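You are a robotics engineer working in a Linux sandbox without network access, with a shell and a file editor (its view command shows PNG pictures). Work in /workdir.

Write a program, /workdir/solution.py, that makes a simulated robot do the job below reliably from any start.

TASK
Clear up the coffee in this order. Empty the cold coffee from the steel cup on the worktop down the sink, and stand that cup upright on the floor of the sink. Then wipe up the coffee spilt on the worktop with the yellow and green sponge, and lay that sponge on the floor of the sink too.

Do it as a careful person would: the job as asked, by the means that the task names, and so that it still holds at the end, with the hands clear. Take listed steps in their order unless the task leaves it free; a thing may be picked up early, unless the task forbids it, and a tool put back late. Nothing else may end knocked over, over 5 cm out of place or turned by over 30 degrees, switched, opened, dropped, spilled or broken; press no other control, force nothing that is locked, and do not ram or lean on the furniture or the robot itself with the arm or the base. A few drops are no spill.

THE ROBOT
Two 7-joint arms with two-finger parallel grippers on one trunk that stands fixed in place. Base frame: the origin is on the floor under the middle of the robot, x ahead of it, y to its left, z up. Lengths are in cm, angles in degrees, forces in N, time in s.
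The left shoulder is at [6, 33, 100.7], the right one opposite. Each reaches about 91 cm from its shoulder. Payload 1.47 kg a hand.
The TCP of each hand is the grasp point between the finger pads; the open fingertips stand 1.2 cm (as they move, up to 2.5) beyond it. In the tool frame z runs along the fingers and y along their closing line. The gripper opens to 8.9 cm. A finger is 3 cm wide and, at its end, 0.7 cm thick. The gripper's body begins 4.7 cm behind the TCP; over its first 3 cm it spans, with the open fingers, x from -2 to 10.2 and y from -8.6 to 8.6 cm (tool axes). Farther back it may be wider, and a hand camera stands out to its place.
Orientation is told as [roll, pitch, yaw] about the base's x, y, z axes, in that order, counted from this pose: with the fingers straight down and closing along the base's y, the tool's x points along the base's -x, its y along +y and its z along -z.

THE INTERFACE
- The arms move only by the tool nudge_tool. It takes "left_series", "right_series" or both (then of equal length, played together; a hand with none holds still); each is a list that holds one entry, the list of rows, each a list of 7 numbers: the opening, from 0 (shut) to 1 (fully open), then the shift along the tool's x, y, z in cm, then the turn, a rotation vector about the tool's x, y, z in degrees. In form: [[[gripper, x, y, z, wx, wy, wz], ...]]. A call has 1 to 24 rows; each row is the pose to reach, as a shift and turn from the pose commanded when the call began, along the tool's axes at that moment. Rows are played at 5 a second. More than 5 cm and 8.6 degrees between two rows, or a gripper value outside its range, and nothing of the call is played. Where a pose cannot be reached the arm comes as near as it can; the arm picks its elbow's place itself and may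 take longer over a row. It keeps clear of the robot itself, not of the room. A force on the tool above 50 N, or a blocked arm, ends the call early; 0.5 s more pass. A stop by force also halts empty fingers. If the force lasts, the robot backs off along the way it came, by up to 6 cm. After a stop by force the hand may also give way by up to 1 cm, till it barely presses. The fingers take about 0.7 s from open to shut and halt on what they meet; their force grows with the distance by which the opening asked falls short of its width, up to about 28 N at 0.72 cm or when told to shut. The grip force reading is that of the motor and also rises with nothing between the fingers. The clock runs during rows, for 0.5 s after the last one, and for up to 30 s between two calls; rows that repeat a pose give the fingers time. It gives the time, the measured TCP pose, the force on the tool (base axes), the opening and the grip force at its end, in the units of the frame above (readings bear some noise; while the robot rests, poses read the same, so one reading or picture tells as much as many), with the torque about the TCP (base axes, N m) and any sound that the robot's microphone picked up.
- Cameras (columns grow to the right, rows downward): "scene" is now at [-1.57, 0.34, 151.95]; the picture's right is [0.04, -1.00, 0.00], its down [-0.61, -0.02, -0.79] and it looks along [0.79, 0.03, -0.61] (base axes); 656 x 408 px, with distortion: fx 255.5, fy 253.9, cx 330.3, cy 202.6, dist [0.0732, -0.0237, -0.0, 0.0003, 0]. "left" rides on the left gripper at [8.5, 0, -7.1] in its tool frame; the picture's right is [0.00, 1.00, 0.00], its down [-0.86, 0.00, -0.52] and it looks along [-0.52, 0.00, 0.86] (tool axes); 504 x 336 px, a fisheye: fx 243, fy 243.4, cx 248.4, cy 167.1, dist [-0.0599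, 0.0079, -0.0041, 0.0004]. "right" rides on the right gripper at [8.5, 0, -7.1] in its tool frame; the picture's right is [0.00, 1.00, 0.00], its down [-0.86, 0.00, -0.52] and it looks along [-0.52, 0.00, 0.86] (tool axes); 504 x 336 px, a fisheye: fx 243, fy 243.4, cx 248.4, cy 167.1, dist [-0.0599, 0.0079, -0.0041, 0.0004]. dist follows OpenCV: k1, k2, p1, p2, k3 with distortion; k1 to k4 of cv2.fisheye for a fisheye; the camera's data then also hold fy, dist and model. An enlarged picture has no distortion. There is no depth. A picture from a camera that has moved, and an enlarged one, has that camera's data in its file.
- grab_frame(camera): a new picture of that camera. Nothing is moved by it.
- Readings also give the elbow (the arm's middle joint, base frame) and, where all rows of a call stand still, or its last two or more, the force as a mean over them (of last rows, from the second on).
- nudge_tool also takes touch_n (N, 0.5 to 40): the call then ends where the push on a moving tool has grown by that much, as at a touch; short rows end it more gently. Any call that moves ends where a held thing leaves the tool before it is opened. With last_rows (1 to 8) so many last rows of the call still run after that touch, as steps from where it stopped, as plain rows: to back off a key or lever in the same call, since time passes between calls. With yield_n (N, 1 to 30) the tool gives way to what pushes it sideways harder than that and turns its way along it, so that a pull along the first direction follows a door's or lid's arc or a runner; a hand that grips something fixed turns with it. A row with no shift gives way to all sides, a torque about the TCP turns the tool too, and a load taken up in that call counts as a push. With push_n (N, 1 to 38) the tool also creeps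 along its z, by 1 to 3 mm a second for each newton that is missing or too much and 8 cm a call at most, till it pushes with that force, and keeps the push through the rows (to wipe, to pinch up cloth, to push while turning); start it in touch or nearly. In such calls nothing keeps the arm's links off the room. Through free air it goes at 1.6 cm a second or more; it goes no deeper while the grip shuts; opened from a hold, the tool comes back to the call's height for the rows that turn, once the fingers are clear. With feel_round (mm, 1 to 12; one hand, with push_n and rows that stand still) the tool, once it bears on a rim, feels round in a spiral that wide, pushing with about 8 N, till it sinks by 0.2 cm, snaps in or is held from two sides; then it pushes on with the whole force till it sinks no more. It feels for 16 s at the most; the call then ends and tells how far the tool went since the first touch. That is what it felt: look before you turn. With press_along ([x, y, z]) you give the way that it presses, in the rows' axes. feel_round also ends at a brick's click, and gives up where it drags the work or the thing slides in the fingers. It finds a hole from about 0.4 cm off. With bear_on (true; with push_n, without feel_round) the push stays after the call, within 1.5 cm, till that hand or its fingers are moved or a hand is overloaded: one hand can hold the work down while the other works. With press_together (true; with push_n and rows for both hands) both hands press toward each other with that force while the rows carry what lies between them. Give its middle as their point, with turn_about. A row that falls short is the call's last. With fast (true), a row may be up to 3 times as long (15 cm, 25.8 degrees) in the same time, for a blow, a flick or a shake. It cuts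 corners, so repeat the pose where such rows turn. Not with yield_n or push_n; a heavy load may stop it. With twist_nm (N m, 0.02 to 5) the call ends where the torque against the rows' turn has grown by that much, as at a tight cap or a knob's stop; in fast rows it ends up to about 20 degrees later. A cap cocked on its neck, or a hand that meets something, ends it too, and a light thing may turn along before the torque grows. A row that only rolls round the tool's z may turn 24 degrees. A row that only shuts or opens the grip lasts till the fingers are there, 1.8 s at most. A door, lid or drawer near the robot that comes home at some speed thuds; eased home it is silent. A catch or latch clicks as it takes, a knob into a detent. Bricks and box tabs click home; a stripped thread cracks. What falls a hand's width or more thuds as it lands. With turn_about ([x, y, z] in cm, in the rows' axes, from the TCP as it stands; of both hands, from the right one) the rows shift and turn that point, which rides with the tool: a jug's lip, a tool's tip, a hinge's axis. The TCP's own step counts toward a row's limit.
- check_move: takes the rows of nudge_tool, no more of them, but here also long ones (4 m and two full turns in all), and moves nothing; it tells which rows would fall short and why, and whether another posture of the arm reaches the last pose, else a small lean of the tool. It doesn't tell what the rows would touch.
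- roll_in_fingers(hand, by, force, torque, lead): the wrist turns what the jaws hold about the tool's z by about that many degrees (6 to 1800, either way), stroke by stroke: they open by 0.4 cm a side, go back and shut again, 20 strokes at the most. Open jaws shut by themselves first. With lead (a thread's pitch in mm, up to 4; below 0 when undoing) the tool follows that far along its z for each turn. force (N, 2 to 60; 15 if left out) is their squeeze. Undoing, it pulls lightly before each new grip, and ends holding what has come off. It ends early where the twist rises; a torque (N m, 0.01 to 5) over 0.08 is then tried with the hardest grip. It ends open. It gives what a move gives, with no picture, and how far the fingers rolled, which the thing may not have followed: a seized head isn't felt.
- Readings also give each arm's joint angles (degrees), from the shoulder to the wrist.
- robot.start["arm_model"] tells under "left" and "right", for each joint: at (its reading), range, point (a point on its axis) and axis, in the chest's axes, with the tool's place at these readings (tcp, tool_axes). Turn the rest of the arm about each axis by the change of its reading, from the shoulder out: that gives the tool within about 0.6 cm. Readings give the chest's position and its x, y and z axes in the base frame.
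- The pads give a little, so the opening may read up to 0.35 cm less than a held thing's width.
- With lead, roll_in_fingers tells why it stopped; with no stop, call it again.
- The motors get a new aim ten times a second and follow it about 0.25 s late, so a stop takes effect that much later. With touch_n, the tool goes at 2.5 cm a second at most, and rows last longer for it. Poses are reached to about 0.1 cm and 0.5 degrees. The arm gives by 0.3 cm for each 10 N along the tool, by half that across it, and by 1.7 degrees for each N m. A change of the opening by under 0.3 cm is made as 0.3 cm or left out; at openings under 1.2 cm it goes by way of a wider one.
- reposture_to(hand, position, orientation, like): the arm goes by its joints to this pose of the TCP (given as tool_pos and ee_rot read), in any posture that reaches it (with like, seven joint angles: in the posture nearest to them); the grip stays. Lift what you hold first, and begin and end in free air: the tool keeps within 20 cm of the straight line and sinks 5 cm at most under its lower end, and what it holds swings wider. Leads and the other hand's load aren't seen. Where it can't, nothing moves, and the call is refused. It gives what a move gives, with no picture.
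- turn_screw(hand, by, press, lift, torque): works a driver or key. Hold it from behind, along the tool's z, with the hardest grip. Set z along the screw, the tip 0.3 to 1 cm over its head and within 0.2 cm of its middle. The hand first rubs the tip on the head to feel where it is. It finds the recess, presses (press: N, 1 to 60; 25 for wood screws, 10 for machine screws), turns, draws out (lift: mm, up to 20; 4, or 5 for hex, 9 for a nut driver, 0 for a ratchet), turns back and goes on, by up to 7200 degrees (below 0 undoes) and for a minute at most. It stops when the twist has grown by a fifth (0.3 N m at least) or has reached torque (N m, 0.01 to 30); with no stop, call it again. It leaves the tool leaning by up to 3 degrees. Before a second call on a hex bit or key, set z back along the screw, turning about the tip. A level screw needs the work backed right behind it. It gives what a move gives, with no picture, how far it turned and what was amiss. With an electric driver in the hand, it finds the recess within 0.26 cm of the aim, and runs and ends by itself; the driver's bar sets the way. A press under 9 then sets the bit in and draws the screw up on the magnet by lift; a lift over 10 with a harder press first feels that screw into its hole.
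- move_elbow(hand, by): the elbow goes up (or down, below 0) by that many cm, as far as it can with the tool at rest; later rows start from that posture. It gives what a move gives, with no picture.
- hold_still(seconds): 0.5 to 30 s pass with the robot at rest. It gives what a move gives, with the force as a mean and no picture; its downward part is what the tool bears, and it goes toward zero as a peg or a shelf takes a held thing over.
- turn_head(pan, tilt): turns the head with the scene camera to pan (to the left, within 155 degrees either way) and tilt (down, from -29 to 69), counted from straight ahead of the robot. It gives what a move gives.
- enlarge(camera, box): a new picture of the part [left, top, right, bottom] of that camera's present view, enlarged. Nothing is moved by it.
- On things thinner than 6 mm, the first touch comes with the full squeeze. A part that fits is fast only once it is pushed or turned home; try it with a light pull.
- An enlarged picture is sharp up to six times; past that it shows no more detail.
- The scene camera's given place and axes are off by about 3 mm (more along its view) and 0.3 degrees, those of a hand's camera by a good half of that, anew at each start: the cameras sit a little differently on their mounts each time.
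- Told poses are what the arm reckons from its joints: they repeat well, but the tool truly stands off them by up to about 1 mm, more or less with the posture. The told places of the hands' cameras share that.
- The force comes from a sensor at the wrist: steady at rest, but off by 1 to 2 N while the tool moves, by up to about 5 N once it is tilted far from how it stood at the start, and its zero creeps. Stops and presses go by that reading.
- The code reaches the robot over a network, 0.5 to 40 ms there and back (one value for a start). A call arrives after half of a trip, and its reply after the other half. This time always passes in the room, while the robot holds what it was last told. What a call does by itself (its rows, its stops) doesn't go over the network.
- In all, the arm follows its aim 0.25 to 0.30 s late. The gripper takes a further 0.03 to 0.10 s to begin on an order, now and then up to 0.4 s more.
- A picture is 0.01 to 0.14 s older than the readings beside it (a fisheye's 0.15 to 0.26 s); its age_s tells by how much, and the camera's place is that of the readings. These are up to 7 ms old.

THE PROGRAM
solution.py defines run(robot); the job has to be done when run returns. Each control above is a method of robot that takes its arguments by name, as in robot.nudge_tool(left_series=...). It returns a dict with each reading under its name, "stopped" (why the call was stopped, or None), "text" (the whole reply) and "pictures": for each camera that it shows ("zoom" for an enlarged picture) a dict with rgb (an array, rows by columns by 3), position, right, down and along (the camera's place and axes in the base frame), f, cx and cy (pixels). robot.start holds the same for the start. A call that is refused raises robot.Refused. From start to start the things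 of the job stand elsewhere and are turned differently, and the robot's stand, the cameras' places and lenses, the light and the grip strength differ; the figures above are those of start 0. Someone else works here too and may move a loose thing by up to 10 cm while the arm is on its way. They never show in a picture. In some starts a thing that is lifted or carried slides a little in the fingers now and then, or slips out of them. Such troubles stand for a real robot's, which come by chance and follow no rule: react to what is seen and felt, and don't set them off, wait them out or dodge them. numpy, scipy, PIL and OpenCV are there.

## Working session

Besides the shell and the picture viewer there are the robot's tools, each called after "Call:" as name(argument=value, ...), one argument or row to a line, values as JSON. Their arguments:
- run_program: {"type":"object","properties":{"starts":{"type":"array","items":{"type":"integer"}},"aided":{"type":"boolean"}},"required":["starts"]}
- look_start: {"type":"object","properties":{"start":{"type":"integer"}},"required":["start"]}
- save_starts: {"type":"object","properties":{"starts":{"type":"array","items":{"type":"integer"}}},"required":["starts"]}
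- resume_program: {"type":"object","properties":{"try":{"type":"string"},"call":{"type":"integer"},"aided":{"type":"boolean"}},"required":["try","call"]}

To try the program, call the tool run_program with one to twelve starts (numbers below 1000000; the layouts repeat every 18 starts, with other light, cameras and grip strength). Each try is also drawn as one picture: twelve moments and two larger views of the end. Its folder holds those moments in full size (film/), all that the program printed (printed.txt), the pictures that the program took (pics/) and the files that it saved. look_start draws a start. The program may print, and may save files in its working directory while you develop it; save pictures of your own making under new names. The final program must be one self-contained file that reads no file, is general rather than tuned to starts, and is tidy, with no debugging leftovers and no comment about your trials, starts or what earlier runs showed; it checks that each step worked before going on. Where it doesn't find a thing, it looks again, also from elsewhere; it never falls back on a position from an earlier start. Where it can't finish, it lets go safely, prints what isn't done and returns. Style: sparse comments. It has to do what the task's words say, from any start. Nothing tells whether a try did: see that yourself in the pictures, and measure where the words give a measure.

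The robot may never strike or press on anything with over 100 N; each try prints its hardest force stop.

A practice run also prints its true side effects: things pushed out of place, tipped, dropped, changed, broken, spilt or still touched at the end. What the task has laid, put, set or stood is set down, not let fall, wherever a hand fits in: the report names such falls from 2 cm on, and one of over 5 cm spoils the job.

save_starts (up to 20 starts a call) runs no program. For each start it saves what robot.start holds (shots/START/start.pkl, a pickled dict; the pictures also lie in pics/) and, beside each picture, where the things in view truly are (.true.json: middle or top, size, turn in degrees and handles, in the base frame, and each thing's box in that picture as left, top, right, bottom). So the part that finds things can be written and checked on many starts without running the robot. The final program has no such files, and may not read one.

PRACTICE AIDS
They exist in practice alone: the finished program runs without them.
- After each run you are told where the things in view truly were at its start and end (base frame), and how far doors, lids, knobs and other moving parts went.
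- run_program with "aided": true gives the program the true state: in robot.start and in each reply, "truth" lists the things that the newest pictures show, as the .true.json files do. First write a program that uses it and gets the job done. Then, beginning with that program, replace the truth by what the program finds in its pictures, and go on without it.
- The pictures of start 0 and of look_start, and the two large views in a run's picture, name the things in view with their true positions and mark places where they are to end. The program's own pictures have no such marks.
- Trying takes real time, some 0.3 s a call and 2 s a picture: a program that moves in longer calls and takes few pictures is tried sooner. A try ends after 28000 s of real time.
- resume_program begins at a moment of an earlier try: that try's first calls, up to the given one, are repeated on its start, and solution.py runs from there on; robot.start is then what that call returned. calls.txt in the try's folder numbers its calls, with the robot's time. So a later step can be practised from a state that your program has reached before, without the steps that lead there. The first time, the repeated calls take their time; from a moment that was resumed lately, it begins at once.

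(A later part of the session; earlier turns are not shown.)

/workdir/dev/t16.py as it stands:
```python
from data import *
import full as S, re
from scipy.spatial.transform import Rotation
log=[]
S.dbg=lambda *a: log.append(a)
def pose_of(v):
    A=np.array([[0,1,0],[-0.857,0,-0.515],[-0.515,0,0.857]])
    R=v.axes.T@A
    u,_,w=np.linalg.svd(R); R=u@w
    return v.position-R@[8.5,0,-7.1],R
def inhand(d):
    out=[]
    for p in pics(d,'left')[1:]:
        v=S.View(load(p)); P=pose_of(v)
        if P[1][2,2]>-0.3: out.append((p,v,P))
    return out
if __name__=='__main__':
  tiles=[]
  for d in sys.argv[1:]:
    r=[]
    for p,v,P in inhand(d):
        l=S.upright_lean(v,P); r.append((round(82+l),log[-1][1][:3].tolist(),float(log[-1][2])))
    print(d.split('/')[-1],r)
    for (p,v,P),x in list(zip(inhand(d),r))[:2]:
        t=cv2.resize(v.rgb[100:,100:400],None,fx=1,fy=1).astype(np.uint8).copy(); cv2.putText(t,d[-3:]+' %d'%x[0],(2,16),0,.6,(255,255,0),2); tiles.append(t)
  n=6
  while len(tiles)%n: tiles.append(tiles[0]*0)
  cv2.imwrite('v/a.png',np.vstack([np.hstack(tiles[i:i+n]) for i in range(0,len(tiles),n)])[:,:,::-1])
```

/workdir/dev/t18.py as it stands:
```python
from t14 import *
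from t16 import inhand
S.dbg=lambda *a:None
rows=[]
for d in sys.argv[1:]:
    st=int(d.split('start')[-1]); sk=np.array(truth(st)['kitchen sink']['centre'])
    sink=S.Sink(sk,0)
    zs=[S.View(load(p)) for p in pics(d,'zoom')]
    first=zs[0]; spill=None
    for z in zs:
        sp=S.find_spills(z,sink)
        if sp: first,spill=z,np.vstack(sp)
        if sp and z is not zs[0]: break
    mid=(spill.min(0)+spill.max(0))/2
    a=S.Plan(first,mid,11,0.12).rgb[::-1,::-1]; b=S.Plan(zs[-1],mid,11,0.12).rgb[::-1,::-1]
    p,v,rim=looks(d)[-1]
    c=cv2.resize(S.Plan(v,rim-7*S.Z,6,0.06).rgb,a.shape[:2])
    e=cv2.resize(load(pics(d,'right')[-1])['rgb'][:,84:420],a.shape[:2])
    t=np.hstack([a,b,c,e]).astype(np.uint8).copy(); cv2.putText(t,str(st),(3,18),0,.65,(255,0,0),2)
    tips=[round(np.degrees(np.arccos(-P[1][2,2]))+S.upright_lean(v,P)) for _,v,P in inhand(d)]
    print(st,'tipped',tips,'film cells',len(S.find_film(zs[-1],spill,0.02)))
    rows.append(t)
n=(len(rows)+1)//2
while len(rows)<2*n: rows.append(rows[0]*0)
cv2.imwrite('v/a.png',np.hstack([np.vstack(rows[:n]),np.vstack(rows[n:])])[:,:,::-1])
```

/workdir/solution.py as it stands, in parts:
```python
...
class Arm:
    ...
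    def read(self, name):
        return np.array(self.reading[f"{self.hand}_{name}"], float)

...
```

Call:
run_program(
  starts=[155,156,157,158,159,160],
)

```text
start 155: the program ran to its end; ended at 169 s after 76 calls; force stops 0; side effects: none; picture: runs/025_start155/film.png
truly, at the start (base frame, cm): steel cup middle [65.7, -17.8, 91.8], turned 147.0 degrees; kitchen sink middle [66.5, 28.5, 78.5], turned -90.0 degrees; kitchen sink top [62.0, 28.5, 70.2], turned -90.0 degrees; sponge middle [61.3, -50.8, 89.6]; green rag middle [51.0, -15.1, 88.1], its own corners [[44.5, -9.1, 88.1], [47.8, -23.4, 88.1], [57.5, -21.1, 88.1], [54.1, -6.9, 88.1]], 100% lying open
truly, at the end (base frame, cm): steel cup middle [61.5, 31.1, 74.0], turned 108.0 degrees; kitchen sink middle [66.5, 28.5, 78.5], turned -90.0 degrees; kitchen sink top [62.0, 28.5, 70.2], turned -90.0 degrees; sponge middle [59.6, 6.5, 71.8]; pink rimmed food box middle [59.0, 69.3, 96.9], turned -90.0 degrees; mint dish cloth middle [60.2, 70.8, 97.9], its own corners [[52.9, 74.2, 101.5], [54.0, 66.0, 93.2], [64.4, 66.7, 101.7], [66.0, 73.8, 101.0]], 71% lying open; steel rice bowl middle [56.5, 80.5, 95.4], turned -90.0 degrees
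truly, parts that move: tap spout turns from -35 (shut) to 70 (open) degrees: 0 at the start, 0 to 0 on the way, 0 at the end; tap lever turns from 0 (shut) to 55 (open) degrees: 0 at the start, 0 to 0 on the way, 0 at the end; top kitchen drawer slides from 0 (shut) to 400 (open) mm: 0 at the start, 0 to 0 on the way, 0 at the end; dish soap pump slides from 0 (shut) to 12 (open) mm: -0 at the start, -0 to -0 on the way, -0 at the end; right sink cupboard door turns from 0 (shut) to 100 (open) degrees: 0 at the start, 0 to 0 on the way, 0 at the end; left sink cupboard door turns from 0 (shut) to 100 (open) degrees: 0 at the start, 0 to 0 on the way, 0 at the end
All done.

start 156: the program ran to its end; ended at 207 s after 104 calls; force stops 0; side effects: none; picture: runs/025_start156/film.png
truly, at the start (base frame, cm): steel cup middle [72.5, -25.9, 91.8], turned 117.0 degrees; kitchen sink middle [71.5, 23.5, 78.5], turned -90.0 degrees; sponge middle [76.7, -48.3, 89.6]
truly, at the end (base frame, cm): steel cup middle [66.5, 26.7, 74.0], turned 82.0 degrees; kitchen sink middle [71.5, 23.5, 78.5], turned -90.0 degrees; kitchen sink top [67.0, 23.5, 70.2], turned -90.0 degrees; sponge middle [65.9, 2.0, 71.8]; pink rimmed food box middle [64.0, 64.3, 96.9], turned -90.0 degrees; mint dish cloth middle [65.2, 65.8, 97.9], its own corners [[57.9, 69.2, 101.5], [59.0, 61.0, 93.2], [69.4, 61.7, 101.7], [71.0, 68.8, 101.0]], 71% lying open; steel rice bowl middle [61.5, 75.5, 95.4], turned -90.0 degrees
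truly, parts that move: tap lever turns from 0 (shut) to 55 (open) degrees: 0 at the start, 0 to 0 on the way, 0 at the end; tap spout turns from -35 (shut) to 70 (open) degrees: 0 at the start, 0 to 0 on the way, 0 at the end; top kitchen drawer slides from 0 (shut) to 400 (open) mm: 0 at the start, 0 to 0 on the way, 0 at the end; dish soap pump slides from 0 (shut) to 12 (open) mm: -0 at the start, -0 to -0 on the way, -0 at the end; right sink cupboard door turns from 0 (shut) to 100 (open) degrees: 0 at the start, 0 to 0 on the way, 0 at the end; left sink cupboard door turns from 0 (shut) to 100 (open) degrees: 0 at the start, 0 to 0 on the way, 0 at the end
All done.

start 157: the program ran to its end; ended at 172 s after 78 calls; force stops 0; side effects: none; picture: runs/025_start157/film.png
truly, at the start (base frame, cm): steel cup middle [68.7, -14.3, 91.8], turned -135.0 degrees; kitchen sink middle [66.5, 28.5, 78.5], turned -90.0 degrees; sponge middle [67.2, -38.1, 89.6]; green rag middle [51.0, -15.1, 88.1], its own corners [[44.5, -9.1, 88.1], [47.8, -23.4, 88.1], [57.5, -21.1, 88.1], [54.1, -6.9, 88.1]], 100% lying open; tap spout middle [77.3, 16.8, 113.6], turned to 0.0 degrees (shut -35.0, open 70.0)
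truly, at the end (base frame, cm): steel cup middle [61.7, 31.3, 74.0], turned 172.0 degrees; kitchen sink middle [66.5, 28.5, 78.5], turned -90.0 degrees; kitchen sink top [62.0, 28.5, 70.2], turned -90.0 degrees; sponge middle [59.8, 6.9, 71.8]; pink rimmed food box middle [59.0, 69.3, 96.9], turned -90.0 degrees; mint dish cloth middle [60.2, 70.8, 97.9], its own corners [[52.9, 74.2, 101.5], [54.0, 66.0, 93.2], [64.4, 66.7, 101.7], [66.0, 73.8, 101.0]], 71% lying open; steel rice bowl middle [56.5, 80.5, 95.4], turned -90.0 degrees
truly, parts that move: tap spout turns from -35 (shut) to 70 (open) degrees: 0 at the start, 0 to 0 on the way, 0 at the end; tap lever turns from 0 (shut) to 55 (open) degrees: 0 at the start, 0 to 0 on the way, 0 at the end; top kitchen drawer slides from 0 (shut) to 400 (open) mm: 0 at the start, 0 to 0 on the way, 0 at the end; dish soap pump slides from 0 (shut) to 12 (open) mm: -0 at the start, -0 to -0 on the way, -0 at the end; right sink cupboard door turns from 0 (shut) to 100 (open) degrees: 0 at the start, 0 to 0 on the way, 0 at the end; left sink cupboard door turns from 0 (shut) to 100 (open) degrees: 0 at the start, 0 to 0 on the way, 0 at the end
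All done.

start 158: the program ran to its end; ended at 165 s after 76 calls; force stops 0; side effects: none; picture: runs/025_start158/film.png
truly, at the start (base frame, cm): steel cup middle [66.5, -16.5, 91.8], turned 15.0 degrees; kitchen sink middle [66.5, 23.5, 78.5], turned -90.0 degrees; kitchen sink top [62.0, 23.5, 70.2], turned -90.0 degrees; sponge middle [62.0, -55.4, 89.6]; green rag middle [51.0, -20.1, 88.1], its own corners [[44.5, -14.1, 88.1], [47.8, -28.4, 88.1], [57.5, -26.1, 88.1], [54.1, -11.9, 88.1]], 100% lying open; tap spout middle [77.3, 11.8, 113.6], turned to 0.0 degrees (shut -35.0, open 70.0)
truly, at the end (base frame, cm): steel cup middle [61.1, 26.5, 74.0], turned -22.0 degrees; kitchen sink middle [66.5, 23.5, 78.5], turned -90.0 degrees; kitchen sink top [62.0, 23.5, 70.2], turned -90.0 degrees; sponge middle [59.8, 2.0, 71.8]; pink rimmed food box middle [59.0, 64.3, 96.9], turned -90.0 degrees; mint dish cloth middle [60.2, 65.8, 97.9], its own corners [[52.9, 69.2, 101.5], [54.0, 61.0, 93.2], [64.4, 61.7, 101.7], [66.0, 68.8, 101.0]], 71% lying open; steel rice bowl middle [56.5, 75.5, 95.4], turned -90.0 degrees; drinking flask cap middle [69.5, 72.8, 109.4], turned -90.0 degrees; steel cup middle [55.0, 86.5, 96.5], turned -90.0 degrees
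truly, parts that move: tap spout turns from -35 (shut) to 70 (open) degrees: 0 at the start, 0 to 0 on the way, 0 at the end; tap lever turns from 0 (shut) to 55 (open) degrees: 0 at the start, 0 to 0 on the way, 0 at the end; dish soap pump slides from 0 (shut) to 12 (open) mm: -0 at the start, -0 to -0 on the way, -0 at the end; right sink cupboard door turns from 0 (shut) to 100 (open) degrees: 0 at the start, 0 to 0 on the way, 0 at the end; left sink cupboard door turns from 0 (shut) to 100 (open) degrees: 0 at the start, 0 to 0 on the way, 0 at the end; top kitchen drawer slides from 0 (shut) to 400 (open) mm: 0 at the start, 0 to 0 on the way, 0 at the end
All done.

start 159: the program ran to its end; ended at 179 s after 79 calls; force stops 0; side effects: none; picture: runs/025_start159/film.png
truly, at the start (base frame, cm): steel cup middle [64.4, -15.6, 91.8], turned -146.0 degrees; kitchen sink middle [66.5, 33.5, 78.5], turned -90.0 degrees; kitchen sink top [62.0, 33.5, 70.2], turned -90.0 degrees; sponge middle [53.3, -42.5, 89.6]; tap spout middle [77.3, 21.8, 113.6], turned to 0.0 degrees (shut -35.0, open 70.0); green rag middle [51.0, -10.1, 88.1], its own corners [[44.5, -4.1, 88.1], [47.8, -18.4, 88.1], [57.5, -16.1, 88.1], [54.1, -1.9, 88.1]], 100% lying open; pressure cooker lid middle [60.5, -93.5, 109.9], turned -125.0 degrees
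truly, at the end (base frame, cm): steel cup middle [61.4, 36.7, 74.0], turned 169.0 degrees; kitchen sink middle [66.5, 33.5, 78.5], turned -90.0 degrees; kitchen sink top [62.0, 33.5, 70.2], turned -90.0 degrees; sponge middle [61.1, 12.6, 71.8]; pink rimmed food box middle [59.0, 74.3, 96.9], turned -90.0 degrees; mint dish cloth middle [60.2, 75.8, 97.9], its own corners [[52.9, 79.2, 101.5], [54.0, 71.0, 93.2], [64.4, 71.7, 101.7], [66.0, 78.8, 101.0]], 71% lying open
truly, parts that move: tap spout turns from -35 (shut) to 70 (open) degrees: 0 at the start, 0 to 0 on the way, 0 at the end; tap lever turns from 0 (shut) to 55 (open) degrees: 0 at the start, 0 to 0 on the way, 0 at the end; top kitchen drawer slides from 0 (shut) to 400 (open) mm: 0 at the start, 0 to 0 on the way, 0 at the end; dish soap pump slides from 0 (shut) to 12 (open) mm: -0 at the start, -0 to -0 on the way, -0 at the end; right sink cupboard door turns from 0 (shut) to 100 (open) degrees: 0 at the start, 0 to 0 on the way, 0 at the end; left sink cupboard door turns from 0 (shut) to 100 (open) degrees: 0 at the start, 0 to 0 on the way, 0 at the end
All done.

start 160: the program ran to its end; ended at 175 s after 79 calls; force stops 0; side effects: none; picture: runs/025_start160/film.png
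truly, at the start (base frame, cm): steel cup middle [59.7, -16.4, 91.8], turned 95.0 degrees; kitchen sink middle [61.5, 33.5, 78.5], turned -90.0 degrees; kitchen sink top [57.0, 33.5, 70.2], turned -90.0 degrees; sponge middle [62.3, -34.3, 89.6]; green rag middle [46.0, -10.1, 88.1], its own corners [[39.5, -4.1, 88.1], [42.8, -18.4, 88.1], [52.5, -16.1, 88.1], [49.1, -1.9, 88.1]], 100% lying open; tap spout middle [72.3, 21.8, 113.6], turned to 0.0 degrees (shut -35.0, open 70.0)
truly, at the end (base frame, cm): steel cup middle [56.8, 37.3, 74.0], turned 65.0 degrees; kitchen sink middle [61.5, 33.5, 78.5], turned -90.0 degrees; kitchen sink top [57.0, 33.5, 70.2], turned -90.0 degrees; sponge middle [55.0, 12.0, 71.8]; pink rimmed food box middle [54.0, 74.3, 96.9], turned -90.0 degrees; mint dish cloth middle [55.2, 75.8, 97.9], its own corners [[47.9, 79.2, 101.5], [49.0, 71.0, 93.2], [59.4, 71.7, 101.7], [61.0, 78.8, 101.0]], 71% lying open; steel rice bowl middle [51.5, 85.5, 95.4], turned -90.0 degrees
truly, parts that move: tap spout turns from -35 (shut) to 70 (open) degrees: 0 at the start, 0 to 0 on the way, 0 at the end; tap lever turns from 0 (shut) to 55 (open) degrees: 0 at the start, 0 to 0 on the way, 0 at the end; top kitchen drawer slides from 0 (shut) to 400 (open) mm: 0 at the start, 0 to 0 on the way, 0 at the end; dish soap pump slides from 0 (shut) to 12 (open) mm: -0 at the start, -0 to -0 on the way, -0 at the end; right sink cupboard door turns from 0 (shut) to 100 (open) degrees: 0 at the start, 0 to 0 on the way, 0 at the end; left sink cupboard door turns from 0 (shut) to 100 (open) degrees: 0 at the start, 0 to 0 on the way, 0 at the end
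All done.
```

```bash
cd /workdir/dev; python3 t18.py ../runs/025_*; cmp ../solution.py ../runs/025_start160/solution.py && cmp ../solution.py ../runs/024_start143/solution.py && echo "same file in all 18"; python3 - <<'E'
import ast,re
t=open('/workdir/solution.py').read()
names={n.name for n in ast.walk(ast.parse(t)) if isinstance(n,(ast.FunctionDef,ast.ClassDef))}|set(re.findall(r'\b[A-Z][A-Z_]{2,}\b',t))
print('used once:',[n for n in names if len(re.findall(r'\b'+n+r'\b',t))<2])
E
```

```text
155 tipped [113] film cells 0
156 tipped [113] film cells 0
157 tipped [105] film cells 0
158 tipped [110] film cells 0
159 tipped [101, 123] film cells 0
160 tipped [109] film cells 0
same file in all 18
used once: ['run', 'TM_CCORR', 'MORPH_ELLIPSE', 'BORDER_REPLICATE', 'MORPH_CLOSE', 'TCP', 'INTER_NEAREST', 'INTER_LINEAR', 'BORDER_CONSTANT', 'MORPH_OPEN']
```

View /workdir/dev/v/a.png

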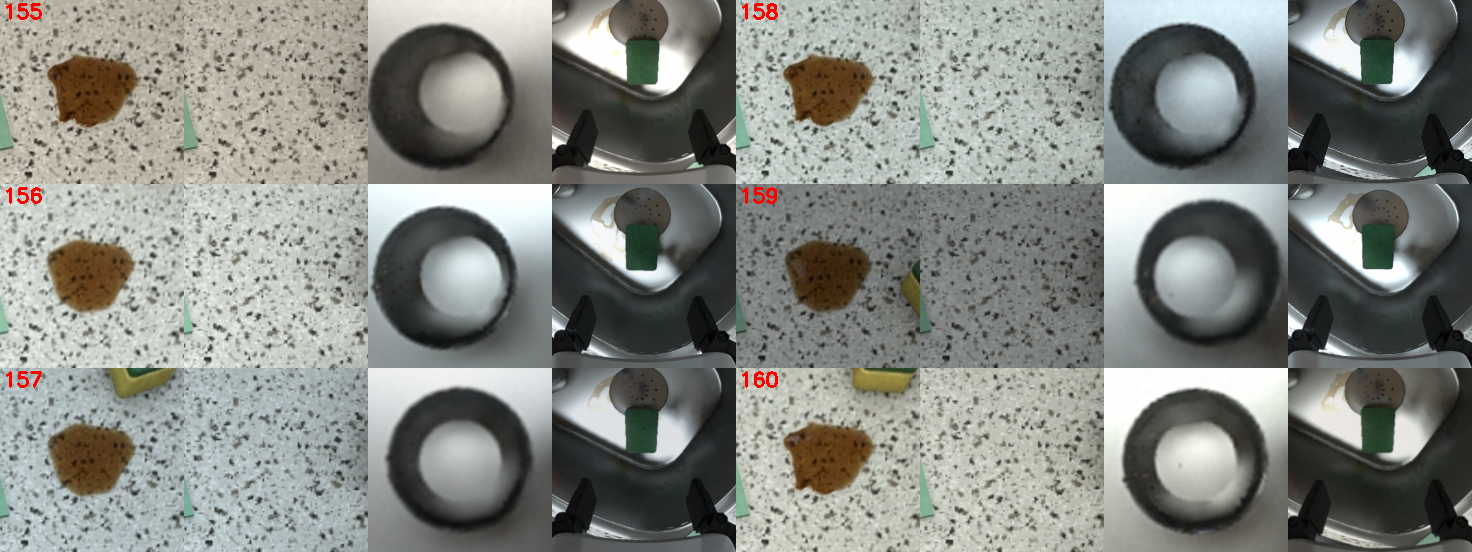

